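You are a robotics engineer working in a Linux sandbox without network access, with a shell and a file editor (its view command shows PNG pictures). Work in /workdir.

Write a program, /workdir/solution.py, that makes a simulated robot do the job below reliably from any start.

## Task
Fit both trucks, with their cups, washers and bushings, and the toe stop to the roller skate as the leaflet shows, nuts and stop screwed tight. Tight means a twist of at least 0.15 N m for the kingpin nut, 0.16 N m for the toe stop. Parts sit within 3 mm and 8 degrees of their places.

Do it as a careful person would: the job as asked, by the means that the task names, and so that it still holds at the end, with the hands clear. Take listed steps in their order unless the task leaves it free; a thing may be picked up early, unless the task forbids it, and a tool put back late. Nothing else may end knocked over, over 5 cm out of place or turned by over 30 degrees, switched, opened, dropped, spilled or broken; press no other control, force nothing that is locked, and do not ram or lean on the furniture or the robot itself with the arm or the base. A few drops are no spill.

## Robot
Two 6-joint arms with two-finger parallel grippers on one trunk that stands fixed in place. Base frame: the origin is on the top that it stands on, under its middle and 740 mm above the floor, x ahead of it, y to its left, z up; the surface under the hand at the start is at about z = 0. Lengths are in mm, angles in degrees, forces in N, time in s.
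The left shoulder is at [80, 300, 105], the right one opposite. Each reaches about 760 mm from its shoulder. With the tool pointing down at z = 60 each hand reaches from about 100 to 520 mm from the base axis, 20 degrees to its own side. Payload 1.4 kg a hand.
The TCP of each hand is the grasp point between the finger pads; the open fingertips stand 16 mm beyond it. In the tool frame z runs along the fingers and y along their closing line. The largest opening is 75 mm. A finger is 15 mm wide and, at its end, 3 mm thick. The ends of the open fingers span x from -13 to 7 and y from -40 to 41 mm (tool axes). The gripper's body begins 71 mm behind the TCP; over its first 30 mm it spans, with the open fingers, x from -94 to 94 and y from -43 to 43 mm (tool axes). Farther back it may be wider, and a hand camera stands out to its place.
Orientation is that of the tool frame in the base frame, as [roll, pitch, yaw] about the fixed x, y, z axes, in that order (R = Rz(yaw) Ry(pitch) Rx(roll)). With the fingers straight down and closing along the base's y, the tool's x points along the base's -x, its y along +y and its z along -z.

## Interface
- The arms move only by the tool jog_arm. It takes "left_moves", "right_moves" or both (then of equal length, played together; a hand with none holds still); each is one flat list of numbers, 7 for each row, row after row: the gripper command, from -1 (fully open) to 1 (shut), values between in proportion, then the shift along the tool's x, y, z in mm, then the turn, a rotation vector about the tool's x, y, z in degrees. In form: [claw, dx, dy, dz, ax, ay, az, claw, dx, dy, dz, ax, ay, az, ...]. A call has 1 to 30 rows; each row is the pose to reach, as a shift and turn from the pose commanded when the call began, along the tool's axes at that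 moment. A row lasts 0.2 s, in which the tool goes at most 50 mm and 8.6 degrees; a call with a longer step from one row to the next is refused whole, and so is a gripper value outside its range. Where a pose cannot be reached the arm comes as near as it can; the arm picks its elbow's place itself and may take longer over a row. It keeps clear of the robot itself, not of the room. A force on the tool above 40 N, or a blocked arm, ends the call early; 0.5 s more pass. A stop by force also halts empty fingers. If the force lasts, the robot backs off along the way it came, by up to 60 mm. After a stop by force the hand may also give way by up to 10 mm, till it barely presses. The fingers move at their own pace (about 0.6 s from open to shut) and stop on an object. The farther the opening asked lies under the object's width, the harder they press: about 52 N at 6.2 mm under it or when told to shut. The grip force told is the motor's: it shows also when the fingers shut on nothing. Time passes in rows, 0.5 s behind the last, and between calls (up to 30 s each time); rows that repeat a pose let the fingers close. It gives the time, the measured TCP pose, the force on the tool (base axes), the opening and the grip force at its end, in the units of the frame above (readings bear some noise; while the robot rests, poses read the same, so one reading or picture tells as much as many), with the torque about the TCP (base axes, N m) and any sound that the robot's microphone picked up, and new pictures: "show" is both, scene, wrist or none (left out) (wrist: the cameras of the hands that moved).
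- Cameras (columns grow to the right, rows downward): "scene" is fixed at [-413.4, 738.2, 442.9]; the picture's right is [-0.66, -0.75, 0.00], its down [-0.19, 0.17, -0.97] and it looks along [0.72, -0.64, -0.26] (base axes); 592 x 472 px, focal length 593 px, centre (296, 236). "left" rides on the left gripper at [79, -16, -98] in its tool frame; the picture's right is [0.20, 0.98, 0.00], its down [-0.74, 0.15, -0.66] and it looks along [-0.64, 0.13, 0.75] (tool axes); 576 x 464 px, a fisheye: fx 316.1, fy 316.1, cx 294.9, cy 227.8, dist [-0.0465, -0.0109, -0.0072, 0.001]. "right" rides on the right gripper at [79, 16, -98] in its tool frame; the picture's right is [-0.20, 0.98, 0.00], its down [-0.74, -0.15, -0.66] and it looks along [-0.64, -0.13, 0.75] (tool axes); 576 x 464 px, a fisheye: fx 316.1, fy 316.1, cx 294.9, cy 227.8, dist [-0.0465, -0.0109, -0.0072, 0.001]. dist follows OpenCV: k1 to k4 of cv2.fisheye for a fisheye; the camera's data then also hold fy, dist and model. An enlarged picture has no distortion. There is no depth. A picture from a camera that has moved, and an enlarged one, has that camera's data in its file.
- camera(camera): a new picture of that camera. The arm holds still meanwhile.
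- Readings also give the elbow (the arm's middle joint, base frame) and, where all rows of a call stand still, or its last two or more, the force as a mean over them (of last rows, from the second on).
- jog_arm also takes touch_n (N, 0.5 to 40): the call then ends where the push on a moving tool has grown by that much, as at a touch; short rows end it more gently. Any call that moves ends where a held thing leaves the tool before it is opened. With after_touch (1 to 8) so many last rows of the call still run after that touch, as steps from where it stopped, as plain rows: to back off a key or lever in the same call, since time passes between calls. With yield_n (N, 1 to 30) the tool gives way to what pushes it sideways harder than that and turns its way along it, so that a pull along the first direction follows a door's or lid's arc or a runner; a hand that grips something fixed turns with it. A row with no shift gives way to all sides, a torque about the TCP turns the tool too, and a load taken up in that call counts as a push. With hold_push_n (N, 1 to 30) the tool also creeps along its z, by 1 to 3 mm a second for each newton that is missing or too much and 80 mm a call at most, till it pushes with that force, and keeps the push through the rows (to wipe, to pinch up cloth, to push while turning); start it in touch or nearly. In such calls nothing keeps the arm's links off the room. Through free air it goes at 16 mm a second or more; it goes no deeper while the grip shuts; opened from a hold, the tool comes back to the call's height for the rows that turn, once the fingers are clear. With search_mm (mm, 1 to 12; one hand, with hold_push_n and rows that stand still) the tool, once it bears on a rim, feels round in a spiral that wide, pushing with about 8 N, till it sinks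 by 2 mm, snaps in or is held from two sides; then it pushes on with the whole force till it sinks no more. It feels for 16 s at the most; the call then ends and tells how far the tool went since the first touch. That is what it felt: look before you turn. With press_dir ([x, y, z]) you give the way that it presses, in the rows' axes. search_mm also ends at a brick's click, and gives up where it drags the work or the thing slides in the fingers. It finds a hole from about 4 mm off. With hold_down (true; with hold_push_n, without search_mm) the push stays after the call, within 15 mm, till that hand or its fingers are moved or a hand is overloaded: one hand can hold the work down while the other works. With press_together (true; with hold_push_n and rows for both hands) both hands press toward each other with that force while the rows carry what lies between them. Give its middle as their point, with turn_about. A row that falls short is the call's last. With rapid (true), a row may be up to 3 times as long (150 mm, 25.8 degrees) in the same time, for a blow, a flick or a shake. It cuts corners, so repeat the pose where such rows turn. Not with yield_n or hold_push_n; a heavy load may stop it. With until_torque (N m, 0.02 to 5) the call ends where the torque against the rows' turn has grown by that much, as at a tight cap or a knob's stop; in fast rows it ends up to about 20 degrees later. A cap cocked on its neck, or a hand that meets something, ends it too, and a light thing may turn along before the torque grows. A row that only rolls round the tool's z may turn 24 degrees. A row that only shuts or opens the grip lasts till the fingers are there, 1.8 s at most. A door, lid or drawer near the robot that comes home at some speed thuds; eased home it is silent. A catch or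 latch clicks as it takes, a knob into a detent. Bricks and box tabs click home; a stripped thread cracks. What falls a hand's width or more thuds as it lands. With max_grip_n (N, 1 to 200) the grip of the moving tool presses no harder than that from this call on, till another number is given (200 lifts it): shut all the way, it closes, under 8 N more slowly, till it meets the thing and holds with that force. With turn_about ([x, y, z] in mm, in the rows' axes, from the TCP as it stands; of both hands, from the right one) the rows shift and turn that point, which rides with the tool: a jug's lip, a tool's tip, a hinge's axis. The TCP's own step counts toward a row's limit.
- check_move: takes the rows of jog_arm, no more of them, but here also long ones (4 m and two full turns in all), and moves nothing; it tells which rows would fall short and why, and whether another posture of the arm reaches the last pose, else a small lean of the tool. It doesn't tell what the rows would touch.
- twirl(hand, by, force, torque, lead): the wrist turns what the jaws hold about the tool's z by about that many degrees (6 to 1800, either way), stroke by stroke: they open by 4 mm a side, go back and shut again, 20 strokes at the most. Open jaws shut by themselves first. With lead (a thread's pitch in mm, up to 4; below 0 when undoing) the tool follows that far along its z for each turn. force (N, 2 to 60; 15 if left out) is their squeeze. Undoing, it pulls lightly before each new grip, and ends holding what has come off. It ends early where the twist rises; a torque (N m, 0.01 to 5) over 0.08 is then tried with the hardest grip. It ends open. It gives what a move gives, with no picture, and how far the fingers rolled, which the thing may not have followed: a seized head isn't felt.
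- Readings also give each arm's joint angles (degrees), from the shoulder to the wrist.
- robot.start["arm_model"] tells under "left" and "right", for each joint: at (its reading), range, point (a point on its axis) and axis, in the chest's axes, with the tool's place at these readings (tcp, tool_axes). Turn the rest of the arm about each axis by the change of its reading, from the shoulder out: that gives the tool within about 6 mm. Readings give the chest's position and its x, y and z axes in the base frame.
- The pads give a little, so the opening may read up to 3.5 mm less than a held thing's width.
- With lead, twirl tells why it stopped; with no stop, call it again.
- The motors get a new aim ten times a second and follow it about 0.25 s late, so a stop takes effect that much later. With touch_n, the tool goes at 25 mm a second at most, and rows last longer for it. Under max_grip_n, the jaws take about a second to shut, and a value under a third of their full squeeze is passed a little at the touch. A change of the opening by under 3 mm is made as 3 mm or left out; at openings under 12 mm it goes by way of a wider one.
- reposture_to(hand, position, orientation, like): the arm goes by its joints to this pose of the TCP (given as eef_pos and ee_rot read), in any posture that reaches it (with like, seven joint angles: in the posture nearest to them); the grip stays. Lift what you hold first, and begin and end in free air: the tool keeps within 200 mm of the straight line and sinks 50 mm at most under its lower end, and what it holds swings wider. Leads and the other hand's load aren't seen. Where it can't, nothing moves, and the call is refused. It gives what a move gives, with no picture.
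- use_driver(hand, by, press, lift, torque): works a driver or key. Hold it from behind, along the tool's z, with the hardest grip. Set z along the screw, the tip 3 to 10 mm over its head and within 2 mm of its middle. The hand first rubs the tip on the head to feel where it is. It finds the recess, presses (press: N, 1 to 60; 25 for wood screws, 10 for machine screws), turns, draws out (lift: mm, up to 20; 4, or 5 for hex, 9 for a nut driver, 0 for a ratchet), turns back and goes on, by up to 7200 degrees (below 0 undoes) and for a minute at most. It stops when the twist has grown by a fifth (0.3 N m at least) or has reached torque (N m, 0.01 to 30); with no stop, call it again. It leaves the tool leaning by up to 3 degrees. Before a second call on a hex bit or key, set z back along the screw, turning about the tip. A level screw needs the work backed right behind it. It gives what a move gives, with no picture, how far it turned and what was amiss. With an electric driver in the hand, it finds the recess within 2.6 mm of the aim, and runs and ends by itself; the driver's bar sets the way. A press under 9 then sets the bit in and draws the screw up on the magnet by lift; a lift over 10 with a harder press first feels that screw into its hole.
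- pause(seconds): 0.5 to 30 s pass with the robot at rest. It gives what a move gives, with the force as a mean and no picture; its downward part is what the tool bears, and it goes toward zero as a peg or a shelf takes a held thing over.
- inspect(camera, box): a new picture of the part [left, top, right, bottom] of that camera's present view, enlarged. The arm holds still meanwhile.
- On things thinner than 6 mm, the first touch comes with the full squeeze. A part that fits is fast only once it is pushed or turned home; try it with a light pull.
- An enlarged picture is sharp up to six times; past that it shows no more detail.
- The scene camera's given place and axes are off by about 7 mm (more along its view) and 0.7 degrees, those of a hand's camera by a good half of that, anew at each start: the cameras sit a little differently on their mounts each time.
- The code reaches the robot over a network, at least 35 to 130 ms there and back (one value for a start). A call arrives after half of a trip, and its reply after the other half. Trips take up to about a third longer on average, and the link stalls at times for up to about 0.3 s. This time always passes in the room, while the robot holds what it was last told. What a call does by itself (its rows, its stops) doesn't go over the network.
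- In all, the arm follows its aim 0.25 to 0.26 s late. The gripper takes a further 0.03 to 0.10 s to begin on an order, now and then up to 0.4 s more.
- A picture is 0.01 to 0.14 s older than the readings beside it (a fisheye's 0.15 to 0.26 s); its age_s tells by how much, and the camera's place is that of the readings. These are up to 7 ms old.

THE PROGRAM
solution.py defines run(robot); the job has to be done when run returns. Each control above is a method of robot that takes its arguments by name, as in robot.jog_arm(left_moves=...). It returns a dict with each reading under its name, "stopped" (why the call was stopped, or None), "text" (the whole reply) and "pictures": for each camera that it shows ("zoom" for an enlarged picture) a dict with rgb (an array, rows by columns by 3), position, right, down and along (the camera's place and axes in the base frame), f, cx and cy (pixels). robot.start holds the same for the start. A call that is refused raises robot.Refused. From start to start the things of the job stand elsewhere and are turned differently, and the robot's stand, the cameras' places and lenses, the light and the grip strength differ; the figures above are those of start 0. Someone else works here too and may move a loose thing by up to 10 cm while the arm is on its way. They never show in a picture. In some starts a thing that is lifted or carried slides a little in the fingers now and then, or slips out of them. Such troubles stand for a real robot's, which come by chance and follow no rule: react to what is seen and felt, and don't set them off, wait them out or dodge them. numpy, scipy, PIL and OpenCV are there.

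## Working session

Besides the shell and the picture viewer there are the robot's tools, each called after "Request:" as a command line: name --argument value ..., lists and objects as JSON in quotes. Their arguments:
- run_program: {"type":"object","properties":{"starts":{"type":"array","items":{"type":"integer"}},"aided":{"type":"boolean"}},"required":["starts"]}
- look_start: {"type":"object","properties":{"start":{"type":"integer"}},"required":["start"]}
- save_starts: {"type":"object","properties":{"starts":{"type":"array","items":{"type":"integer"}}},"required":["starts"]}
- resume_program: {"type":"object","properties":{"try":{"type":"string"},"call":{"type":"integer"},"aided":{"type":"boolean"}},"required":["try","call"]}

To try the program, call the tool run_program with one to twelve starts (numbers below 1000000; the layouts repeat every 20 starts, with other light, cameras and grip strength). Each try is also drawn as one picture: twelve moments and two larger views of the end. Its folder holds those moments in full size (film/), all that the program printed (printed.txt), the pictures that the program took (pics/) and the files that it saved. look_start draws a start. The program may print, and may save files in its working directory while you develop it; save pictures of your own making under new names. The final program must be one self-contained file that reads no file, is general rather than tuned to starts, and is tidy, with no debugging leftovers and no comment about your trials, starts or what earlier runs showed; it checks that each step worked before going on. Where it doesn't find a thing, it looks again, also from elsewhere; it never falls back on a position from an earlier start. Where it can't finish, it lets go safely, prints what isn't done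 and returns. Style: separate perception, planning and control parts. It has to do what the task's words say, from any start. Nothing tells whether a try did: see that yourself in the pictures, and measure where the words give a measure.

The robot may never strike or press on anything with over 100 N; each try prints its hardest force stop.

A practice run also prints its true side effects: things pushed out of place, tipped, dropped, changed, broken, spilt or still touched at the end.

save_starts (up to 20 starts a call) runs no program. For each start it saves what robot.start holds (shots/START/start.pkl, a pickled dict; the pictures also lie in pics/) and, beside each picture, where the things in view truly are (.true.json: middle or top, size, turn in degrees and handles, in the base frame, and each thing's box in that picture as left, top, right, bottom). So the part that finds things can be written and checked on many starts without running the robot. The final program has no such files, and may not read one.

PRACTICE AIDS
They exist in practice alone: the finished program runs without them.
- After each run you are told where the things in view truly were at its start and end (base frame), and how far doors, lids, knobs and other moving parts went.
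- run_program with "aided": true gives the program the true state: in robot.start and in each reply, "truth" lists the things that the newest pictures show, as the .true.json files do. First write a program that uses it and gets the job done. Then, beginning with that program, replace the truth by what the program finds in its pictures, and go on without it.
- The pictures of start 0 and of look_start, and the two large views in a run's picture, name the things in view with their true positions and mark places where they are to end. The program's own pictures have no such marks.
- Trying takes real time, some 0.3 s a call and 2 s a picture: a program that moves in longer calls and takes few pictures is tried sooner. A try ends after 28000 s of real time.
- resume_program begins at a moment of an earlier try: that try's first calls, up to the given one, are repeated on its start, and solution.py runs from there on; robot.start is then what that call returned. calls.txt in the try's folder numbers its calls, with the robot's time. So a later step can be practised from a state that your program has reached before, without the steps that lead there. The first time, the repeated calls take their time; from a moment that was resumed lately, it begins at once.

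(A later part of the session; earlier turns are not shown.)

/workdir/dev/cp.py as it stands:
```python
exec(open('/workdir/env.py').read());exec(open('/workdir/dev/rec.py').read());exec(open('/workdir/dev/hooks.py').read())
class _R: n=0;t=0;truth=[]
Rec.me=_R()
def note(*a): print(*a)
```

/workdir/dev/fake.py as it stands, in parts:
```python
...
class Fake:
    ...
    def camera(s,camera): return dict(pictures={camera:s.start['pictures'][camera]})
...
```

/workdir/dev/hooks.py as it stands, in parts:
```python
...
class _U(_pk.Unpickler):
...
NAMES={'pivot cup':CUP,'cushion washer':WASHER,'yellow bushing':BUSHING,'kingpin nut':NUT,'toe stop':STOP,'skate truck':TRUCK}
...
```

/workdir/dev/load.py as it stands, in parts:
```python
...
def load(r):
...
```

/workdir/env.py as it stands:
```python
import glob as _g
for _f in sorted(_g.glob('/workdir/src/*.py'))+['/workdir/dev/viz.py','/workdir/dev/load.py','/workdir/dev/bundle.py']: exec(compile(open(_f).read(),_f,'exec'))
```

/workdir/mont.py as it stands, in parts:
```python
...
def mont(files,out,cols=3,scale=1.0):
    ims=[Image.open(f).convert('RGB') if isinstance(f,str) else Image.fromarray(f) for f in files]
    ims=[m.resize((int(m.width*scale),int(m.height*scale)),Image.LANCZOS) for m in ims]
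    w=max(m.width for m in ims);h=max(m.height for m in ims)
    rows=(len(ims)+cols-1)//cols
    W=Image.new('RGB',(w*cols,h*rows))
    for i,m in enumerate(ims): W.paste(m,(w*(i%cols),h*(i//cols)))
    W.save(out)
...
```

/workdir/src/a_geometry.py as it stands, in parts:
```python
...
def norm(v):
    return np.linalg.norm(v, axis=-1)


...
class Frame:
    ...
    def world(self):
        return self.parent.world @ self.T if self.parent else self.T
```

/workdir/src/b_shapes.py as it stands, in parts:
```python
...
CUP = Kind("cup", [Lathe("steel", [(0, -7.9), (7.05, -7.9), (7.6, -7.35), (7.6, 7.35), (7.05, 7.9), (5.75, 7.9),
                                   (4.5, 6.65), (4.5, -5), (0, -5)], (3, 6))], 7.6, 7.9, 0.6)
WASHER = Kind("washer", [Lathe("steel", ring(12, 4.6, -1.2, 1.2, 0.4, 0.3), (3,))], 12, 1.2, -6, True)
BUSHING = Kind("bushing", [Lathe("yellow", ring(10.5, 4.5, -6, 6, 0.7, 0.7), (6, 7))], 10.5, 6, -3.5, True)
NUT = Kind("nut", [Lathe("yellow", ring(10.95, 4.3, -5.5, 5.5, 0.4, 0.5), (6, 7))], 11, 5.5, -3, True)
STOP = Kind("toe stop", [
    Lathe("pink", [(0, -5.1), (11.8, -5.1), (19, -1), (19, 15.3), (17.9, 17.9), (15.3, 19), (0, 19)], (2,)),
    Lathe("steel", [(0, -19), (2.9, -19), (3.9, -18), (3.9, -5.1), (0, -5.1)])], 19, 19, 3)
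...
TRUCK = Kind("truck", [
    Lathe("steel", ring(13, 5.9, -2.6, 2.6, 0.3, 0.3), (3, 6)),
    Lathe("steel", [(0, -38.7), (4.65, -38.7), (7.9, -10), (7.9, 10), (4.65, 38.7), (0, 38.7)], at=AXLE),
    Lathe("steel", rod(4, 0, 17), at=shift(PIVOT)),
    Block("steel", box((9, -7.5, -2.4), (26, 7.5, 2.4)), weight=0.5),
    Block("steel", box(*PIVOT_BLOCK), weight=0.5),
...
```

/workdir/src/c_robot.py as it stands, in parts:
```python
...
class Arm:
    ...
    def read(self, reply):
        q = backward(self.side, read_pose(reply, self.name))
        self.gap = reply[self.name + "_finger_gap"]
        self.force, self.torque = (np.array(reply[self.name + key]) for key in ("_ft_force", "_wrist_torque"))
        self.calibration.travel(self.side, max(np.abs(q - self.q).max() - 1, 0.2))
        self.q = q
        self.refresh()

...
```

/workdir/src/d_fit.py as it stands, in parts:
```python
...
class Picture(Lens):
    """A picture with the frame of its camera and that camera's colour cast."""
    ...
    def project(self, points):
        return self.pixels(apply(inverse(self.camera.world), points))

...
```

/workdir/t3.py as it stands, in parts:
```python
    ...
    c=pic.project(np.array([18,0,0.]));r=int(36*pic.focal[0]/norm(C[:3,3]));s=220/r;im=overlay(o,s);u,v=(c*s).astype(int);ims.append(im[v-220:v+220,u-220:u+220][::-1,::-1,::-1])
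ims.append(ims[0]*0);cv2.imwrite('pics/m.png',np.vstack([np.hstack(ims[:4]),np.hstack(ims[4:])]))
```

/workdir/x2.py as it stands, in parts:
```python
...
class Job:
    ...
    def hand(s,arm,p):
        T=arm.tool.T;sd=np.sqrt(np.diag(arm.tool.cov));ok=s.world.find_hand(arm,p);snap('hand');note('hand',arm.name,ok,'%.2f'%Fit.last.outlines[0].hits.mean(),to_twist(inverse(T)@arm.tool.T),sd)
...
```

Request:
run_program --starts '[20,21,23,24,25,26,27,30,32,33,36,38]' --aided true

```text
start 20: the program ran to its end; ended at 35 s after 43 calls; force stops 0; side effects: none; picture: runs/013_start20/film.png
truly, at the start (base frame, mm): pivot cup middle [199.0, -3.0, 20.0], turned 143.0 degrees; cushion washer middle [223.0, 263.0, 23.0], turned -90.0 degrees; yellow bushing middle [180.0, 357.0, 6.0], turned -21.0 degrees; skate truck middle [394.0, 330.0, 26.0], turned -112.0 degrees; yellow bushing middle [227.0, 88.0, 18.0], turned 8.0 degrees; cushion washer middle [223.0, 318.0, 23.0], turned -90.0 degrees; pivot cup middle [263.0, -193.0, 20.0], turned 8.0 degrees; cushion washer middle [223.0, -227.0, 23.0], turned -90.0 degrees; yellow bushing middle [177.0, -79.0, 11.0], turned -91.0 degrees; skate truck middle [400.0, -317.0, 21.0], turned 60.0 degrees; yellow bushing middle [289.0, -229.0, 18.0], turned -14.0 degrees; cushion washer middle [223.0, -282.0, 23.0], turned -90.0 degrees; kingpin nut middle [219.0, 221.0, 18.0], turned 142.0 degrees; kingpin nut middle [179.0, 272.0, 11.0], turned -116.0 degrees; toe stop middle [183.0, -171.0, 19.0], turned -94.0 degrees; right wheel of the rear truck middle [443.0, 304.0, 39.0], turned to -8.9 degrees (shut 0.0, open 360.0)
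truly, at the end (base frame, mm): pivot cup middle [199.0, -3.0, 20.0], turned 143.0 degrees; cushion washer middle [223.0, 263.0, 23.0], turned -90.0 degrees; yellow bushing middle [180.0, 357.0, 6.0], turned -21.0 degrees; skate truck middle [394.0, 330.0, 26.0], turned -112.0 degrees; yellow bushing middle [227.0, 88.0, 18.0], turned 8.0 degrees; cushion washer middle [223.0, 318.0, 23.0], turned -90.0 degrees; pivot cup middle [263.0, -193.0, 20.0], turned 8.0 degrees; cushion washer middle [223.0, -227.0, 23.0], turned -90.0 degrees; yellow bushing middle [177.0, -79.0, 11.0], turned -91.0 degrees; skate truck middle [400.0, -317.0, 21.0], turned 60.0 degrees; yellow bushing middle [289.0, -229.0, 18.0], turned -14.0 degrees; cushion washer middle [223.0, -282.0, 23.0], turned -90.0 degrees; kingpin nut middle [219.0, 221.0, 18.0], turned 142.0 degrees; kingpin nut middle [179.0, 272.0, 11.0], turned -116.0 degrees; toe stop middle [183.0, -171.0, 19.0], turned -94.0 degrees; left wheel of the front truck middle [452.0, -337.0, 28.0], turned to -38.6 degrees (shut 0.0, open 360.0)
truly, parts that move: right wheel of the rear truck turns from 0 (shut) to 360 (open) degrees: -8.9 at the start, -8.9 to -8.9 on the way, -8.9 at the end; right wheel of the front truck turns from 0 (shut) to 360 (open) degrees: -16 at the start, -16 to -16 on the way, -16 at the end; left wheel of the rear truck turns from 0 (shut) to 360 (open) degrees: -8.9 at the start, -8.9 to -8.9 on the way, -8.9 at the end; left wheel of the front truck turns from 0 (shut) to 360 (open) degrees: -38.6 at the start, -38.6 to -38.6 on the way, -38.6 at the end

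start 21: the program ran to its end; ended at 31 s after 28 calls; force stops 0; side effects: none; picture: runs/013_start21/film.png
truly, at the start (base frame, mm): pivot cup middle [259.0, 50.0, 20.0], turned 34.0 degrees; cushion washer middle [223.0, 163.0, 23.0], turned -90.0 degrees; yellow bushing middle [228.0, 92.0, 18.0], turned 147.0 degrees; skate truck middle [367.0, 247.0, 22.0], turned 63.0 degrees; yellow bushing middle [283.0, 257.0, 12.0], turned -39.0 degrees; pivot cup middle [221.0, -20.0, 20.0], turned 149.0 degrees; cushion washer middle [223.0, -327.0, 23.0], turned -90.0 degrees; yellow bushing middle [229.0, -84.0, 18.0], turned 115.0 degrees; skate truck middle [335.0, -432.0, 21.0], turned 36.0 degrees; yellow bushing middle [271.0, -407.0, 18.0], turned 104.0 degrees; cushion washer middle [223.0, -382.0, 23.0], turned -90.0 degrees; kingpin nut middle [178.0, 52.0, 11.0], turned -39.0 degrees; kingpin nut middle [285.0, 108.0, 18.0], turned -133.0 degrees; toe stop middle [210.0, -179.0, 31.0], turned -100.0 degrees; left wheel of the rear truck middle [417.0, 227.0, 40.0], turned to 2.3 degrees (shut 0.0, open 360.0); right wheel of the rear truck middle [322.0, 281.0, 28.0], turned to 3.6 degrees (shut 0.0, open 360.0)
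truly, at the end (base frame, mm): pivot cup middle [259.0, 50.0, 20.0], turned 34.0 degrees; cushion washer middle [223.0, 163.0, 23.0], turned -90.0 degrees; yellow bushing middle [228.0, 92.0, 18.0], turned 147.0 degrees; skate truck middle [367.0, 247.0, 22.0], turned 63.0 degrees; yellow bushing middle [283.0, 257.0, 12.0], turned -39.0 degrees; cushion washer middle [223.0, 218.0, 23.0], turned -90.0 degrees; pivot cup middle [221.0, -20.0, 20.0], turned 149.0 degrees; cushion washer middle [223.0, -327.0, 23.0], turned -90.0 degrees; yellow bushing middle [229.0, -84.0, 18.0], turned 115.0 degrees; skate truck middle [335.0, -432.0, 21.0], turned 36.0 degrees; yellow bushing middle [271.0, -407.0, 18.0], turned 104.0 degrees; cushion washer middle [223.0, -382.0, 23.0], turned -90.0 degrees; kingpin nut middle [178.0, 52.0, 11.0], turned -39.0 degrees; kingpin nut middle [285.0, 108.0, 18.0], turned -133.0 degrees; toe stop middle [210.0, -179.0, 31.0], turned -100.0 degrees; right wheel of the rear truck middle [322.0, 281.0, 28.0], turned to 3.6 degrees (shut 0.0, open 360.0)
truly, parts that move: left wheel of the rear truck turns from 0 (shut) to 360 (open) degrees: 2.3 at the start, 2.3 to 2.3 on the way, 2.3 at the end; right wheel of the rear truck turns from 0 (shut) to 360 (open) degrees: 3.6 at the start, 3.6 to 3.6 on the way, 3.6 at the end; right wheel of the front truck turns from 0 (shut) to 360 (open) degrees: -23.2 at the start, -23.2 to -23.2 on the way, -23.2 at the end; left wheel of the front truck turns from 0 (shut) to 360 (open) degrees: -7 at the start, -7 to -7 on the way, -7 at the end

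start 23: the program ran to its end; ended at 40 s after 45 calls; force stops 0; side effects: none; picture: runs/013_start23/film.png
truly, at the start (base frame, mm): pivot cup middle [283.0, -53.0, 20.0], turned 12.0 degrees; cushion washer middle [273.0, 213.0, 23.0], turned -90.0 degrees; yellow bushing middle [275.0, 110.0, 18.0], turned 107.0 degrees; skate truck middle [376.0, 365.0, 14.0], turned -70.0 degrees; yellow bushing middle [216.0, 23.0, 10.0], turned -100.0 degrees; cushion washer middle [273.0, 268.0, 23.0], turned -90.0 degrees; pivot cup middle [250.0, -18.0, 20.0], turned -122.0 degrees; cushion washer middle [273.0, -277.0, 23.0], turned -90.0 degrees; yellow bushing middle [336.0, -189.0, 18.0], turned -132.0 degrees; skate truck middle [489.0, -280.0, 22.0], turned 30.0 degrees; yellow bushing middle [436.0, -349.0, 18.0], turned -179.0 degrees; cushion washer middle [273.0, -332.0, 23.0], turned -90.0 degrees; kingpin nut middle [229.0, -125.0, 11.0], turned -113.0 degrees; kingpin nut middle [324.0, 105.0, 18.0], turned 150.0 degrees; toe stop middle [380.0, -297.0, 31.0], turned 76.0 degrees; left wheel of the rear truck middle [326.0, 341.0, 27.0], turned to -117.2 degrees (shut 0.0, open 360.0)
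truly, at the end (base frame, mm): pivot cup middle [283.0, -53.0, 20.0], turned 12.0 degrees; cushion washer middle [273.0, 213.0, 23.0], turned -90.0 degrees; yellow bushing middle [275.0, 110.0, 18.0], turned 107.0 degrees; skate truck middle [376.0, 365.0, 14.0], turned -70.0 degrees; yellow bushing middle [216.0, 23.0, 10.0], turned -100.0 degrees; cushion washer middle [273.0, 268.0, 23.0], turned -90.0 degrees; pivot cup middle [250.0, -18.0, 20.0], turned -122.0 degrees; cushion washer middle [273.0, -277.0, 23.0], turned -90.0 degrees; yellow bushing middle [336.0, -189.0, 18.0], turned -132.0 degrees; skate truck middle [489.0, -280.0, 22.0], turned 30.0 degrees; yellow bushing middle [436.0, -349.0, 18.0], turned -179.0 degrees; cushion washer middle [273.0, -332.0, 23.0], turned -90.0 degrees; kingpin nut middle [229.0, -125.0, 11.0], turned -113.0 degrees; kingpin nut middle [324.0, 105.0, 18.0], turned 150.0 degrees; toe stop middle [380.0, -297.0, 31.0], turned 76.0 degrees; skate leaflet middle [624.0, 254.0, 133.0], turned -90.0 degrees
truly, parts that move: left wheel of the rear truck turns from 0 (shut) to 360 (open) degrees: -117.2 at the start, -117.2 to -117.2 on the way, -117.2 at the end; right wheel of the front truck turns from 0 (shut) to 360 (open) degrees: 2.3 at the start, 2.3 to 2.3 on the way, 2.3 at the end

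start 24: the program ran to its end; ended at 29 s after 48 calls; force stops 0; side effects: none; picture: runs/013_start24/film.png
truly, at the start (base frame, mm): pivot cup middle [304.0, 222.0, 20.0], turned -16.0 degrees; cushion washer middle [273.0, 313.0, 23.0], turned -90.0 degrees; yellow bushing middle [327.0, 264.0, 18.0], turned -51.0 degrees; skate truck middle [472.0, 354.0, 26.0], turned -155.0 degrees; yellow bushing middle [214.0, 381.0, 6.0], turned -68.0 degrees; cushion washer middle [273.0, 368.0, 23.0], turned -90.0 degrees; pivot cup middle [429.0, -256.0, 20.0], turned 179.0 degrees; cushion washer middle [273.0, -177.0, 23.0], turned -90.0 degrees; yellow bushing middle [211.0, -109.0, 6.0], turned -121.0 degrees; skate truck middle [413.0, -177.0, 32.0], turned -90.0 degrees; yellow bushing middle [251.0, -1.0, 18.0], turned 175.0 degrees; cushion washer middle [273.0, -232.0, 23.0], turned -90.0 degrees; kingpin nut middle [265.0, 259.0, 18.0], turned 117.0 degrees; kingpin nut middle [242.0, 57.0, 18.0], turned 34.0 degrees; toe stop middle [308.0, -87.0, 31.0], turned 12.0 degrees; right wheel of the rear truck middle [490.0, 302.0, 39.0], turned to -7.8 degrees (shut 0.0, open 360.0)
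truly, at the end (base frame, mm): pivot cup middle [304.0, 222.0, 20.0], turned -16.0 degrees; cushion washer middle [273.0, 313.0, 23.0], turned -90.0 degrees; yellow bushing middle [327.0, 264.0, 18.0], turned -51.0 degrees; skate truck middle [472.0, 354.0, 26.0], turned -155.0 degrees; yellow bushing middle [214.0, 381.0, 6.0], turned -68.0 degrees; cushion washer middle [273.0, 368.0, 23.0], turned -90.0 degrees; pivot cup middle [429.0, -256.0, 20.0], turned 179.0 degrees; cushion washer middle [273.0, -177.0, 23.0], turned -90.0 degrees; yellow bushing middle [211.0, -109.0, 6.0], turned -121.0 degrees; skate truck middle [413.0, -177.0, 32.0], turned -90.0 degrees; yellow bushing middle [251.0, -1.0, 18.0], turned 175.0 degrees; cushion washer middle [273.0, -232.0, 23.0], turned -90.0 degrees; kingpin nut middle [265.0, 259.0, 18.0], turned 117.0 degrees; kingpin nut middle [242.0, 57.0, 18.0], turned 34.0 degrees; toe stop middle [308.0, -87.0, 31.0], turned 12.0 degrees; left wheel of the front truck middle [358.0, -188.0, 42.0], turned to -0.0 degrees (shut 0.0, open 360.0)
truly, parts that move: right wheel of the rear truck turns from 0 (shut) to 360 (open) degrees: -7.8 at the start, -7.8 to -7.8 on the way, -7.8 at the end; left wheel of the front truck turns from 0 (shut) to 360 (open) degrees: -0 at the start, -0 to -0 on the way, -0 at the end; right wheel of the front truck turns from 0 (shut) to 360 (open) degrees: -0 at the start, -0 to -0 on the way, -0 at the end

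start 25: the program ran to its end; ended at 32 s after 42 calls; force stops 0; side effects: none; picture: runs/013_start25/film.png
truly, at the start (base frame, mm): pivot cup middle [266.0, 78.0, 20.0], turned -90.0 degrees; cushion washer middle [273.0, 263.0, 23.0], turned -90.0 degrees; yellow bushing middle [334.0, 298.0, 18.0], turned -128.0 degrees; skate truck middle [409.0, 305.0, 26.0], turned 60.0 degrees; yellow bushing middle [294.0, 375.0, 6.0], turned 139.0 degrees; cushion washer middle [273.0, 318.0, 23.0], turned -90.0 degrees; pivot cup middle [254.0, 195.0, 20.0], turned -130.0 degrees; cushion washer middle [273.0, -227.0, 23.0], turned -90.0 degrees; skate truck middle [422.0, -315.0, 22.0], turned -33.0 degrees; yellow bushing middle [313.0, -224.0, 18.0], turned -103.0 degrees; cushion washer middle [273.0, -282.0, 23.0], turned -90.0 degrees; kingpin nut middle [305.0, 159.0, 18.0], turned -52.0 degrees; kingpin nut middle [321.0, 209.0, 18.0], turned -153.0 degrees; right wheel of the rear truck middle [364.0, 337.0, 39.0], turned to -7.5 degrees (shut 0.0, open 360.0); left wheel of the rear truck middle [460.0, 283.0, 39.0], turned to -7.5 degrees (shut 0.0, open 360.0); right wheel of the front truck middle [456.0, -273.0, 40.0], turned to 2.6 degrees (shut 0.0, open 360.0)
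truly, at the end (base frame, mm): pivot cup middle [266.0, 78.0, 20.0], turned -90.0 degrees; cushion washer middle [273.0, 263.0, 23.0], turned -90.0 degrees; yellow bushing middle [334.0, 298.0, 18.0], turned -128.0 degrees; skate truck middle [409.0, 305.0, 26.0], turned 60.0 degrees; yellow bushing middle [294.0, 375.0, 6.0], turned 139.0 degrees; cushion washer middle [273.0, 318.0, 23.0], turned -90.0 degrees; pivot cup middle [254.0, 195.0, 20.0], turned -130.0 degrees; cushion washer middle [273.0, -227.0, 23.0], turned -90.0 degrees; yellow bushing middle [240.0, -94.0, 18.0], turned -68.0 degrees; skate truck middle [422.0, -315.0, 22.0], turned -33.0 degrees; yellow bushing middle [313.0, -224.0, 18.0], turned -103.0 degrees; cushion washer middle [273.0, -282.0, 23.0], turned -90.0 degrees; kingpin nut middle [305.0, 159.0, 18.0], turned -52.0 degrees; kingpin nut middle [321.0, 209.0, 18.0], turned -153.0 degrees; toe stop middle [252.0, 2.0, 31.0], turned 65.0 degrees; left wheel of the front truck middle [400.0, -367.0, 28.0], turned to 3.9 degrees (shut 0.0, open 360.0)
truly, parts that move: right wheel of the rear truck turns from 0 (shut) to 360 (open) degrees: -7.5 at the start, -7.5 to -7.5 on the way, -7.5 at the end; left wheel of the rear truck turns from 0 (shut) to 360 (open) degrees: -7.5 at the start, -7.5 to -7.5 on the way, -7.5 at the end; right wheel of the front truck turns from 0 (shut) to 360 (open) degrees: 2.6 at the start, 2.6 to 2.6 on the way, 2.6 at the end; left wheel of the front truck turns from 0 (shut) to 360 (open) degrees: 3.9 at the start, 3.9 to 3.9 on the way, 3.9 at the end

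start 26: the program ran to its end; ended at 42 s after 49 calls; force stops 0; side effects: none; picture: runs/013_start26/film.png
truly, at the start (base frame, mm): pivot cup middle [228.0, -201.0, 8.0], turned -165.0 degrees; cushion washer middle [273.0, 213.0, 23.0], turned -90.0 degrees; yellow bushing middle [272.0, 50.0, 18.0], turned 140.0 degrees; skate truck middle [432.0, 255.0, 26.0], turned 65.0 degrees; yellow bushing middle [337.0, 144.0, 18.0], turned -64.0 degrees; cushion washer middle [273.0, 268.0, 23.0], turned -90.0 degrees; pivot cup middle [250.0, -106.0, 20.0], turned -166.0 degrees; cushion washer middle [273.0, -277.0, 23.0], turned -90.0 degrees; yellow bushing middle [273.0, -182.0, 18.0], turned -74.0 degrees; skate truck middle [413.0, -277.0, 32.0], turned -90.0 degrees; yellow bushing middle [487.0, -340.0, 18.0], turned -172.0 degrees; cushion washer middle [273.0, -332.0, 23.0], turned -90.0 degrees; kingpin nut middle [242.0, 126.0, 18.0], turned 87.0 degrees; kingpin nut middle [239.0, -48.0, 18.0], turned 131.0 degrees; toe stop middle [325.0, -206.0, 31.0], turned 48.0 degrees; right wheel of the rear truck middle [385.0, 284.0, 39.0], turned to -0.7 degrees (shut 0.0, open 360.0)
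truly, at the end (base frame, mm): pivot cup middle [228.0, -201.0, 8.0], turned -165.0 degrees; cushion washer middle [273.0, 213.0, 23.0], turned -90.0 degrees; yellow bushing middle [272.0, 50.0, 18.0], turned 140.0 degrees; skate truck middle [432.0, 255.0, 26.0], turned 65.0 degrees; yellow bushing middle [337.0, 144.0, 18.0], turned -64.0 degrees; cushion washer middle [273.0, 268.0, 23.0], turned -90.0 degrees; pivot cup middle [250.0, -106.0, 20.0], turned -166.0 degrees; cushion washer middle [273.0, -277.0, 23.0], turned -90.0 degrees; yellow bushing middle [273.0, -182.0, 18.0], turned -74.0 degrees; skate truck middle [413.0, -277.0, 32.0], turned -90.0 degrees; yellow bushing middle [487.0, -340.0, 18.0], turned -172.0 degrees; cushion washer middle [273.0, -332.0, 23.0], turned -90.0 degrees; kingpin nut middle [242.0, 126.0, 18.0], turned 87.0 degrees; kingpin nut middle [239.0, -48.0, 18.0], turned 131.0 degrees; toe stop middle [325.0, -206.0, 31.0], turned 48.0 degrees; left wheel of the front truck middle [358.0, -288.0, 42.0], turned to -0.0 degrees (shut 0.0, open 360.0)
truly, parts that move: right wheel of the rear truck turns from 0 (shut) to 360 (open) degrees: -0.7 at the start, -0.7 to -0.7 on the way, -0.7 at the end; left wheel of the front truck turns from 0 (shut) to 360 (open) degrees: -0 at the start, -0 to -0 on the way, -0 at the end; right wheel of the front truck turns from 0 (shut) to 360 (open) degrees: -0 at the start, -0 to -0 on the way, -0 at the end; left wheel of the rear truck turns from 0 (shut) to 360 (open) degrees: -0.8 at the start, -0.8 to -0.8 on the way, -0.8 at the end

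start 27: the program ran to its end; ended at 36 s after 42 calls; force stops 0; side effects: none; picture: runs/013_start27/film.png
truly, at the start (base frame, mm): pivot cup middle [251.0, 269.0, 20.0], turned 79.0 degrees; cushion washer middle [223.0, 363.0, 23.0], turned -90.0 degrees; yellow bushing middle [239.0, 308.0, 18.0], turned 112.0 degrees; skate truck middle [371.0, 423.0, 26.0], turned 83.0 degrees; yellow bushing middle [291.0, 472.0, 10.0], turned -16.0 degrees; cushion washer middle [223.0, 418.0, 23.0], turned -90.0 degrees; pivot cup middle [191.0, -68.0, 20.0], turned 32.0 degrees; cushion washer middle [223.0, -127.0, 23.0], turned -90.0 degrees; yellow bushing middle [169.0, 41.0, 10.0], turned 80.0 degrees; skate truck middle [391.0, -176.0, 26.0], turned -87.0 degrees; yellow bushing middle [478.0, -120.0, 6.0], turned -107.0 degrees; cushion washer middle [223.0, -182.0, 23.0], turned -90.0 degrees; kingpin nut middle [175.0, 96.0, 10.0], turned -81.0 degrees; toe stop middle [280.0, -139.0, 31.0], turned 135.0 degrees; left wheel of the rear truck middle [426.0, 421.0, 39.0], turned to -1.0 degrees (shut 0.0, open 360.0); right wheel of the front truck middle [446.0, -180.0, 39.0], turned to -7.5 degrees (shut 0.0, open 360.0)
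truly, at the end (base frame, mm): pivot cup middle [251.0, 269.0, 20.0], turned 79.0 degrees; cushion washer middle [223.0, 363.0, 23.0], turned -90.0 degrees; yellow bushing middle [239.0, 308.0, 18.0], turned 112.0 degrees; skate truck middle [371.0, 423.0, 26.0], turned 83.0 degrees; yellow bushing middle [291.0, 472.0, 10.0], turned -16.0 degrees; cushion washer middle [223.0, 418.0, 23.0], turned -90.0 degrees; pivot cup middle [191.0, -68.0, 20.0], turned 32.0 degrees; cushion washer middle [223.0, -127.0, 23.0], turned -90.0 degrees; yellow bushing middle [169.0, 41.0, 10.0], turned 80.0 degrees; skate truck middle [391.0, -176.0, 26.0], turned -87.0 degrees; yellow bushing middle [478.0, -120.0, 6.0], turned -107.0 degrees; cushion washer middle [223.0, -182.0, 23.0], turned -90.0 degrees; kingpin nut middle [209.0, 202.0, 18.0], turned 85.0 degrees; kingpin nut middle [175.0, 96.0, 10.0], turned -81.0 degrees; toe stop middle [280.0, -139.0, 31.0], turned 135.0 degrees; left wheel of the rear truck middle [426.0, 421.0, 39.0], turned to -1.0 degrees (shut 0.0, open 360.0)
truly, parts that move: left wheel of the rear truck turns from 0 (shut) to 360 (open) degrees: -1 at the start, -1 to -1 on the way, -1 at the end; right wheel of the front truck turns from 0 (shut) to 360 (open) degrees: -7.5 at the start, -7.5 to -7.5 on the way, -7.5 at the end; left wheel of the front truck turns from 0 (shut) to 360 (open) degrees: -7.4 at the start, -7.4 to -7.4 on the way, -7.4 at the end; right wheel of the rear truck turns from 0 (shut) to 360 (open) degrees: -1 at the start, -1 to -1 on the way, -1 at the end

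start 30: the program ran to its end; ended at 33 s after 46 calls; force stops 0; side effects: none; picture: runs/013_start30/film.png
truly, at the start (base frame, mm): pivot cup middle [267.0, -102.0, 20.0], turned -13.0 degrees; cushion washer middle [273.0, 163.0, 23.0], turned -90.0 degrees; yellow bushing middle [333.0, 94.0, 18.0], turned -118.0 degrees; skate truck middle [498.0, 171.0, 25.0], turned -174.0 degrees; yellow bushing middle [321.0, 218.0, 18.0], turned -90.0 degrees; cushion washer middle [273.0, 218.0, 23.0], turned -90.0 degrees; pivot cup middle [266.0, -21.0, 20.0], turned 0.0 degrees; cushion washer middle [273.0, -327.0, 23.0], turned -90.0 degrees; yellow bushing middle [389.0, -305.0, 18.0], turned 51.0 degrees; skate truck middle [458.0, -384.0, 22.0], turned -20.0 degrees; yellow bushing middle [388.0, -410.0, 18.0], turned 17.0 degrees; cushion washer middle [273.0, -382.0, 23.0], turned -90.0 degrees; kingpin nut middle [321.0, 155.0, 18.0], turned 178.0 degrees; toe stop middle [325.0, -271.0, 31.0], turned -114.0 degrees; right wheel of the front truck middle [482.0, -336.0, 40.0], turned to -19.9 degrees (shut 0.0, open 360.0); left wheel of the rear truck middle [496.0, 226.0, 39.0], turned to -6.6 degrees (shut 0.0, open 360.0)
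truly, at the end (base frame, mm): pivot cup middle [267.0, -102.0, 20.0], turned -13.0 degrees; cushion washer middle [273.0, 163.0, 23.0], turned -90.0 degrees; yellow bushing middle [333.0, 94.0, 18.0], turned -118.0 degrees; skate truck middle [498.0, 171.0, 25.0], turned -174.0 degrees; yellow bushing middle [321.0, 218.0, 18.0], turned -90.0 degrees; cushion washer middle [273.0, 218.0, 23.0], turned -90.0 degrees; pivot cup middle [266.0, -21.0, 20.0], turned 0.0 degrees; cushion washer middle [273.0, -327.0, 23.0], turned -90.0 degrees; yellow bushing middle [389.0, -305.0, 18.0], turned 51.0 degrees; skate truck middle [458.0, -384.0, 22.0], turned -20.0 degrees; yellow bushing middle [388.0, -410.0, 18.0], turned 17.0 degrees; cushion washer middle [273.0, -382.0, 23.0], turned -90.0 degrees; kingpin nut middle [321.0, 155.0, 18.0], turned 178.0 degrees; kingpin nut middle [225.0, 50.0, 10.0], turned -88.0 degrees; toe stop middle [325.0, -271.0, 31.0], turned -114.0 degrees; left wheel of the front truck middle [448.0, -440.0, 28.0], turned to -1.8 degrees (shut 0.0, open 360.0)
truly, parts that move: right wheel of the front truck turns from 0 (shut) to 360 (open) degrees: -19.9 at the start, -19.9 to -19.9 on the way, -19.9 at the end; left wheel of the rear truck turns from 0 (shut) to 360 (open) degrees: -6.6 at the start, -6.6 to -6.6 on the way, -6.6 at the end; left wheel of the front truck turns from 0 (shut) to 360 (open) degrees: -1.8 at the start, -1.8 to -1.8 on the way, -1.8 at the end

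start 32: the program ran to its end; ended at 35 s after 50 calls; force stops 0; side effects: none; picture: runs/013_start32/film.png
truly, at the start (base frame, mm): pivot cup middle [245.0, -182.0, 20.0], turned 115.0 degrees; cushion washer middle [273.0, 213.0, 23.0], turned -90.0 degrees; yellow bushing middle [318.0, 256.0, 18.0], turned -166.0 degrees; skate truck middle [427.0, 227.0, 27.0], turned 63.0 degrees; yellow bushing middle [322.0, 130.0, 18.0], turned 35.0 degrees; cushion washer middle [273.0, 268.0, 23.0], turned -90.0 degrees; pivot cup middle [305.0, -224.0, 20.0], turned 18.0 degrees; cushion washer middle [273.0, -277.0, 23.0], turned -90.0 degrees; yellow bushing middle [216.0, -143.0, 10.0], turned 95.0 degrees; skate truck middle [413.0, -277.0, 32.0], turned -90.0 degrees; yellow bushing middle [397.0, -353.0, 18.0], turned 37.0 degrees; cushion washer middle [273.0, -332.0, 23.0], turned -90.0 degrees; kingpin nut middle [274.0, 76.0, 18.0], turned 25.0 degrees; kingpin nut middle [335.0, 201.0, 18.0], turned 8.0 degrees; toe stop middle [266.0, -31.0, 31.0], turned -37.0 degrees; right wheel of the rear truck middle [381.0, 258.0, 39.0], turned to 0.7 degrees (shut 0.0, open 360.0)
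truly, at the end (base frame, mm): pivot cup middle [245.0, -182.0, 20.0], turned 115.0 degrees; cushion washer middle [273.0, 213.0, 23.0], turned -90.0 degrees; yellow bushing middle [318.0, 256.0, 18.0], turned -166.0 degrees; skate truck middle [427.0, 227.0, 27.0], turned 63.0 degrees; yellow bushing middle [322.0, 130.0, 18.0], turned 35.0 degrees; cushion washer middle [273.0, 268.0, 23.0], turned -90.0 degrees; pivot cup middle [305.0, -224.0, 20.0], turned 18.0 degrees; cushion washer middle [273.0, -277.0, 23.0], turned -90.0 degrees; yellow bushing middle [216.0, -143.0, 10.0], turned 95.0 degrees; skate truck middle [413.0, -277.0, 32.0], turned -90.0 degrees; yellow bushing middle [397.0, -353.0, 18.0], turned 37.0 degrees; cushion washer middle [273.0, -332.0, 23.0], turned -90.0 degrees; kingpin nut middle [274.0, 76.0, 18.0], turned 25.0 degrees; kingpin nut middle [335.0, 201.0, 18.0], turned 8.0 degrees; toe stop middle [266.0, -31.0, 31.0], turned -37.0 degrees; right wheel of the rear truck middle [381.0, 258.0, 39.0], turned to 0.7 degrees (shut 0.0, open 360.0)
truly, parts that move: right wheel of the rear truck turns from 0 (shut) to 360 (open) degrees: 0.7 at the start, 0.7 to 0.7 on the way, 0.7 at the end; left wheel of the front truck turns from 0 (shut) to 360 (open) degrees: -0 at the start, -0 to -0 on the way, -0 at the end; right wheel of the front truck turns from 0 (shut) to 360 (open) degrees: -0 at the start, -0 to -0 on the way, -0 at the end

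start 33: the program ran to its end; ended at 27 s after 45 calls; force stops 0; side effects: none; picture: runs/013_start33/film.png
truly, at the start (base frame, mm): pivot cup middle [247.0, 325.0, 7.0], turned 175.0 degrees; cushion washer middle [273.0, 213.0, 23.0], turned -90.0 degrees; yellow bushing middle [248.0, 138.0, 18.0], turned -4.0 degrees; skate truck middle [413.0, 203.0, 32.0], turned 90.0 degrees; yellow bushing middle [321.0, 268.0, 18.0], turned -90.0 degrees; cushion washer middle [273.0, 268.0, 23.0], turned -90.0 degrees; pivot cup middle [230.0, -332.0, 8.0], turned -117.0 degrees; cushion washer middle [273.0, -277.0, 23.0], turned -90.0 degrees; yellow bushing middle [487.0, -346.0, 18.0], turned 21.0 degrees; skate truck middle [413.0, -277.0, 32.0], turned -90.0 degrees; yellow bushing middle [229.0, -134.0, 11.0], turned -98.0 degrees; cushion washer middle [273.0, -332.0, 23.0], turned -90.0 degrees; kingpin nut middle [258.0, -4.0, 18.0], turned 93.0 degrees; kingpin nut middle [294.0, 125.0, 18.0], turned 65.0 degrees; toe stop middle [425.0, -353.0, 31.0], turned -114.0 degrees; left wheel of the front truck middle [358.0, -288.0, 42.0], turned to -0.0 degrees (shut 0.0, open 360.0)
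truly, at the end (base frame, mm): pivot cup middle [247.0, 325.0, 7.0], turned 175.0 degrees; cushion washer middle [273.0, 213.0, 23.0], turned -90.0 degrees; yellow bushing middle [248.0, 138.0, 18.0], turned -4.0 degrees; skate truck middle [413.0, 203.0, 32.0], turned 90.0 degrees; yellow bushing middle [321.0, 268.0, 18.0], turned -90.0 degrees; cushion washer middle [273.0, 268.0, 23.0], turned -90.0 degrees; pivot cup middle [230.0, -332.0, 8.0], turned -117.0 degrees; cushion washer middle [273.0, -277.0, 23.0], turned -90.0 degrees; yellow bushing middle [487.0, -346.0, 18.0], turned 21.0 degrees; skate truck middle [413.0, -277.0, 32.0], turned -90.0 degrees; yellow bushing middle [229.0, -134.0, 11.0], turned -98.0 degrees; cushion washer middle [273.0, -332.0, 23.0], turned -90.0 degrees; kingpin nut middle [258.0, -4.0, 18.0], turned 93.0 degrees; kingpin nut middle [294.0, 125.0, 18.0], turned 65.0 degrees; toe stop middle [425.0, -353.0, 31.0], turned -114.0 degrees; right wheel of the rear truck middle [358.0, 214.0, 42.0], turned to -0.0 degrees (shut 0.0, open 360.0)
truly, parts that move: left wheel of the front truck turns from 0 (shut) to 360 (open) degrees: -0 at the start, -0 to -0 on the way, -0 at the end; left wheel of the rear truck turns from 0 (shut) to 360 (open) degrees: -0 at the start, -0 to -0 on the way, -0 at the end; right wheel of the rear truck turns from 0 (shut) to 360 (open) degrees: -0 at the start, -0 to -0 on the way, -0 at the end; right wheel of the front truck turns from 0 (shut) to 360 (open) degrees: -0 at the start, -0 to -0 on the way, -0 at the end

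start 36: the program ran to its end; ended at 30 s after 49 calls; force stops 0; side effects: none; picture: runs/013_start36/film.png
truly, at the start (base frame, mm): pivot cup middle [179.0, 102.0, 8.0], turned 35.0 degrees; cushion washer middle [223.0, 263.0, 23.0], turned -90.0 degrees; yellow bushing middle [204.0, 30.0, 18.0], turned -26.0 degrees; skate truck middle [402.0, 307.0, 26.0], turned -143.0 degrees; yellow bushing middle [275.0, 300.0, 18.0], turned 11.0 degrees; cushion washer middle [223.0, 318.0, 23.0], turned -90.0 degrees; pivot cup middle [270.0, -191.0, 20.0], turned -39.0 degrees; cushion washer middle [223.0, -227.0, 23.0], turned -90.0 degrees; yellow bushing middle [387.0, -323.0, 11.0], turned 114.0 degrees; skate truck middle [491.0, -267.0, 14.0], turned 180.0 degrees; yellow bushing middle [281.0, -137.0, 18.0], turned -14.0 degrees; cushion washer middle [223.0, -282.0, 23.0], turned -90.0 degrees; kingpin nut middle [266.0, 191.0, 18.0], turned -42.0 degrees; kingpin nut middle [203.0, 158.0, 18.0], turned -123.0 degrees; toe stop middle [210.0, -102.0, 31.0], turned 114.0 degrees; right wheel of the rear truck middle [431.0, 259.0, 39.0], turned to -7.9 degrees (shut 0.0, open 360.0)
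truly, at the end (base frame, mm): pivot cup middle [179.0, 102.0, 8.0], turned 35.0 degrees; cushion washer middle [223.0, 263.0, 23.0], turned -90.0 degrees; yellow bushing middle [204.0, 30.0, 18.0], turned -26.0 degrees; skate truck middle [402.0, 307.0, 26.0], turned -143.0 degrees; yellow bushing middle [275.0, 300.0, 18.0], turned 11.0 degrees; cushion washer middle [223.0, 318.0, 23.0], turned -90.0 degrees; pivot cup middle [270.0, -191.0, 20.0], turned -39.0 degrees; cushion washer middle [223.0, -227.0, 23.0], turned -90.0 degrees; yellow bushing middle [387.0, -323.0, 11.0], turned 114.0 degrees; skate truck middle [491.0, -267.0, 14.0], turned 180.0 degrees; yellow bushing middle [281.0, -137.0, 18.0], turned -14.0 degrees; cushion washer middle [223.0, -282.0, 23.0], turned -90.0 degrees; kingpin nut middle [266.0, 191.0, 18.0], turned -42.0 degrees; kingpin nut middle [203.0, 158.0, 18.0], turned -123.0 degrees; toe stop middle [210.0, -102.0, 31.0], turned 114.0 degrees; right wheel of the front truck middle [485.0, -322.0, 27.0], turned to -10.8 degrees (shut 0.0, open 360.0)
truly, parts that move: right wheel of the rear truck turns from 0 (shut) to 360 (open) degrees: -7.9 at the start, -7.9 to -7.9 on the way, -7.9 at the end; right wheel of the front truck turns from 0 (shut) to 360 (open) degrees: -10.8 at the start, -10.8 to -10.8 on the way, -10.8 at the end; left wheel of the rear truck turns from 0 (shut) to 360 (open) degrees: -7.9 at the start, -7.9 to -7.9 on the way, -7.9 at the end; left wheel of the front truck turns from 0 (shut) to 360 (open) degrees: -107.4 at the start, -107.4 to -107.4 on the way, -107.4 at the end

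start 38: the program ran to its end; ended at 34 s after 20 calls; force stops 0; side effects: none; picture: runs/013_start38/film.png
truly, at the start (base frame, mm): yellow bushing middle [271.0, 81.0, 18.0], turned 124.0 degrees; skate truck middle [377.0, 243.0, 22.0], turned -1.0 degrees; yellow bushing middle [270.0, 199.0, 18.0], turned -134.0 degrees; cushion washer middle [223.0, -327.0, 23.0], turned -90.0 degrees; skate truck middle [414.0, -438.0, 21.0], turned 139.0 degrees; yellow bushing middle [366.0, -338.0, 20.0], turned -70.0 degrees; cushion washer middle [223.0, -382.0, 23.0], turned -90.0 degrees; toe stop middle [276.0, -331.0, 31.0], turned 44.0 degrees; right wheel of the rear truck middle [387.0, 299.0, 28.0], turned to -4.3 degrees (shut 0.0, open 360.0); left wheel of the rear truck middle [382.0, 190.0, 40.0], turned to -25.5 degrees (shut 0.0, open 360.0); left wheel of the front truck middle [448.0, -397.0, 40.0], turned to -29.6 degrees (shut 0.0, open 360.0); right wheel of the front truck middle [371.0, -475.0, 28.0], turned to -11.6 degrees (shut 0.0, open 360.0); skate leaflet middle [580.0, 188.0, 133.0], turned -89.0 degrees; roller skate middle [318.0, -84.0, 132.0], turned -90.0 degrees; skate kit board middle [318.0, -82.0, 21.0], turned -90.0 degrees; yellow spacer middle [318.0, 301.0, -303.0], turned -90.0 degrees
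truly, at the end (base frame, mm): pivot cup middle [167.0, -113.0, 7.0], turned 91.0 degrees; cushion washer middle [223.0, 163.0, 23.0], turned -90.0 degrees; yellow bushing middle [271.0, 81.0, 18.0], turned 124.0 degrees; skate truck middle [377.0, 243.0, 22.0], turned -1.0 degrees; yellow bushing middle [270.0, 199.0, 18.0], turned -134.0 degrees; cushion washer middle [223.0, 218.0, 23.0], turned -90.0 degrees; cushion washer middle [223.0, -327.0, 23.0], turned -90.0 degrees; yellow bushing middle [178.0, -341.0, 11.0], turned 155.0 degrees; skate truck middle [414.0, -438.0, 21.0], turned 139.0 degrees; yellow bushing middle [366.0, -338.0, 20.0], turned -70.0 degrees; cushion washer middle [223.0, -382.0, 23.0], turned -90.0 degrees; kingpin nut middle [212.0, -193.0, 18.0], turned 68.0 degrees; kingpin nut middle [196.0, 74.0, 18.0], turned 19.0 degrees; toe stop middle [276.0, -331.0, 31.0], turned 44.0 degrees; left wheel of the rear truck middle [382.0, 190.0, 40.0], turned to -25.5 degrees (shut 0.0, open 360.0); right wheel of the rear truck middle [387.0, 299.0, 28.0], turned to -4.3 degrees (shut 0.0, open 360.0)
truly, parts that move: right wheel of the rear truck turns from 0 (shut) to 360 (open) degrees: -4.3 at the start, -4.3 to -4.3 on the way, -4.3 at the end; left wheel of the rear truck turns from 0 (shut) to 360 (open) degrees: -25.5 at the start, -25.5 to -25.5 on the way, -25.5 at the end; left wheel of the front truck turns from 0 (shut) to 360 (open) degrees: -29.6 at the start, -29.6 to -29.6 on the way, -29.6 at the end; right wheel of the front truck turns from 0 (shut) to 360 (open) degrees: -11.6 at the start, -11.6 to -11.6 on the way, -11.6 at the end
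```

```bash
cd /workdir && grep -h -c "hand.*False" runs/013*/notes.txt | tr '\n' ' '; for f in runs/013*/notes.txt; do tail -n1 $f | cut -c1-80; done; cat > dev/zoo.py <<'EOF'
exec(open('/workdir/dev/cp.py').read())
def zooms(run=13):
    Z=[]
    for d in sorted(glob.glob('runs/%03d_*'%run)):
        if d[-2:] in('21','38'): continue
        for e in load(d):
            if e['name']=='inspect' and e['tag']: Z.append(dict(d=d,n=e['n'],tag=e['tag'],kind=NAMES[e['tag']['name']],pic=e['r']['pictures']['zoom']))
    return Z
def view(d,n):
    k,name,w=_U(open(d+'/view%d.pkl'%n,'rb')).load();return k,w,[a for a in w.arms if a.name==name][0]
EOF
cat > t1.py <<'EOF'
exec(open('dev/zoo.py').read())
Z=zooms();print(len(Z),Z[0]['pic']['rgb'].shape)
ims=[]
def crop(z,r):
    k,w,a=view(z['d'],z['tag']['view']);p=Picture(z['pic'],a.camera);c=z['tag']['c'];u=p.project(c);s=p.focal[0]/norm(c-a.camera.world[:3,3])*r/70
    im=cv2.warpAffine(z['pic']['rgb'],np.array([[-s,0,u[0]+70*s],[0,-s,u[1]+70*s]]),(140,140),flags=cv2.WARP_INVERSE_MAP|cv2.INTER_LINEAR)
    cv2.putText(im,'%s %d t%d'%(z['d'][-2:],z['n'],z['tag']['tilt']),(2,10),0,.35,(0,0,255));return im
N=[crop(z,18) for z in Z if z['kind'] is NUT];B=[crop(z,18) for z in Z if z['kind'] is BUSHING]
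mont(N[:50]+B[::4][:20],'pics/m.png',10)
EOF
python3 t1.py
```

```text
0 0 0 0 0 0 1 0 0 0 0 0 [43 35s 69] [2, 1, 1, 2, 2, 1, 2, 1, 1, 2, 2, 1, 3, 3, 1]
[28 31s 52] [0, 0, 0, 0, 0, 2, 1, 1, 0, 1, 1, 1, 0, 3]
[45 40s 75] [2, 1, 2, 1, 2, 1, 2, 1, 2, 2, 2, 1, 2, 3, 3]
[48 29s 63] [2, 1, 2, 2, 2, 1, 3, 1, 2, 3, 2, 1, 2, 3, 3]
[42 31s 64] [3, 1, 2, 1, 2, 1, 3, 1, 2, 2, 1, 3, 2]
[49 41s 84] [3, 1, 2, 2, 2, 1, 3, 1, 2, 3, 2, 1, 3, 3, 2]
[42 36s 67] [3, 1, 2, 2, 2, 1, 3, 1, 1, 1, 2, 1, 1, 3]
[46 33s 69] [3, 1, 2, 1, 2, 1, 3, 1, 2, 3, 2, 1, 3, 3]
[50 35s 67] [3, 1, 2, 3, 2, 1, 3, 1, 2, 3, 2, 1, 3, 3, 2]
[45 27s 62] [2, 1, 2, 2, 2, 1, 1, 1, 2, 2, 2, 1, 3, 3, 2]
[49 30s 64] [2, 1, 2, 3, 2, 1, 3, 1, 2, 3, 2, 1, 3, 2, 3]
[20 34s 49] [0, 0, 0, 1, 0, 0, 1, 0]
279 (576, 576, 3)
```

View /workdir/pics/m.png

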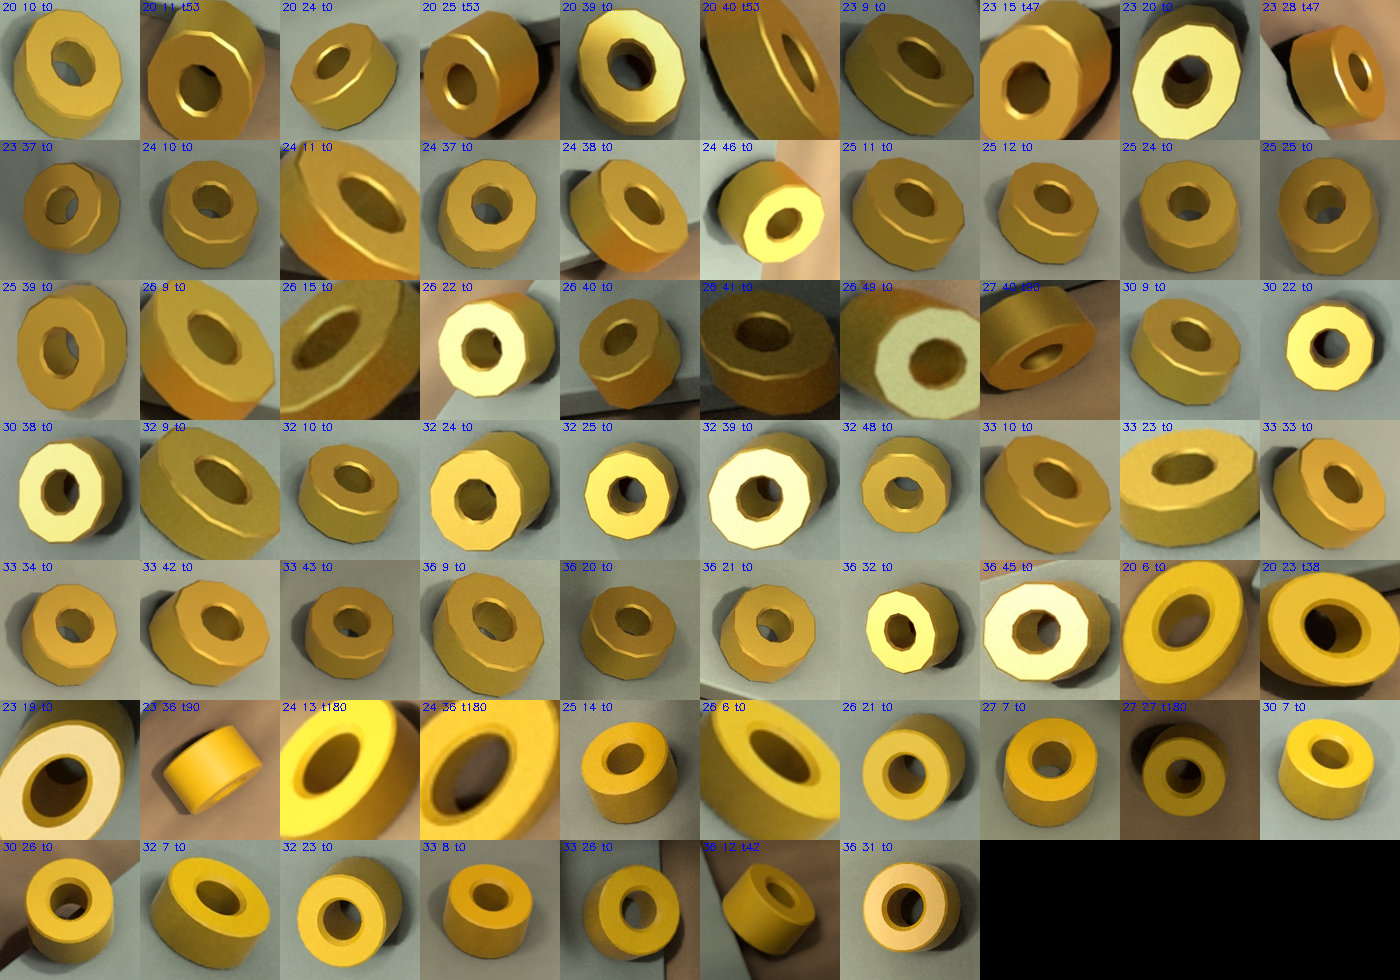

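```bash
cd /workdir && sed -i '$d' t1.py && sed -i '$d' t1.py && cat >> t1.py <<'EOF'
C=[z for z in Z if z['kind'] is CUP];C=[z for z in C if z['tag']['c'][2]<15]+[z for z in C if z['tag']['c'][2]>15][::4]
mont([crop(z,22) for z in C][:20]+[crop(z,25) for z in Z if z['kind'] is WASHER][::4][:10]+[crop(z,45) for z in Z if z['kind'] is STOP][:28][::3]+[crop(z,110) for z in Z if z['kind'] is TRUCK][::2][:20],'pics/m.png',10)
print([(z['d'][-2:],z['tag']['tilt']) for z in Z if z['kind'] is STOP])
EOF
python3 t1.py
```

```text
279 (576, 576, 3)
[('20', 0), ('23', 0), ('23', 0), ('23', 0), ('24', 0), ('24', 0), ('24', 0), ('26', 0), ('26', 0), ('27', 0), ('27', 0), ('27', 0), ('30', 0), ('30', 0), ('30', 0), ('32', 0), ('32', 0), ('33', 0), ('33', 0), ('36', 0), ('36', 0), ('36', 0)]
```

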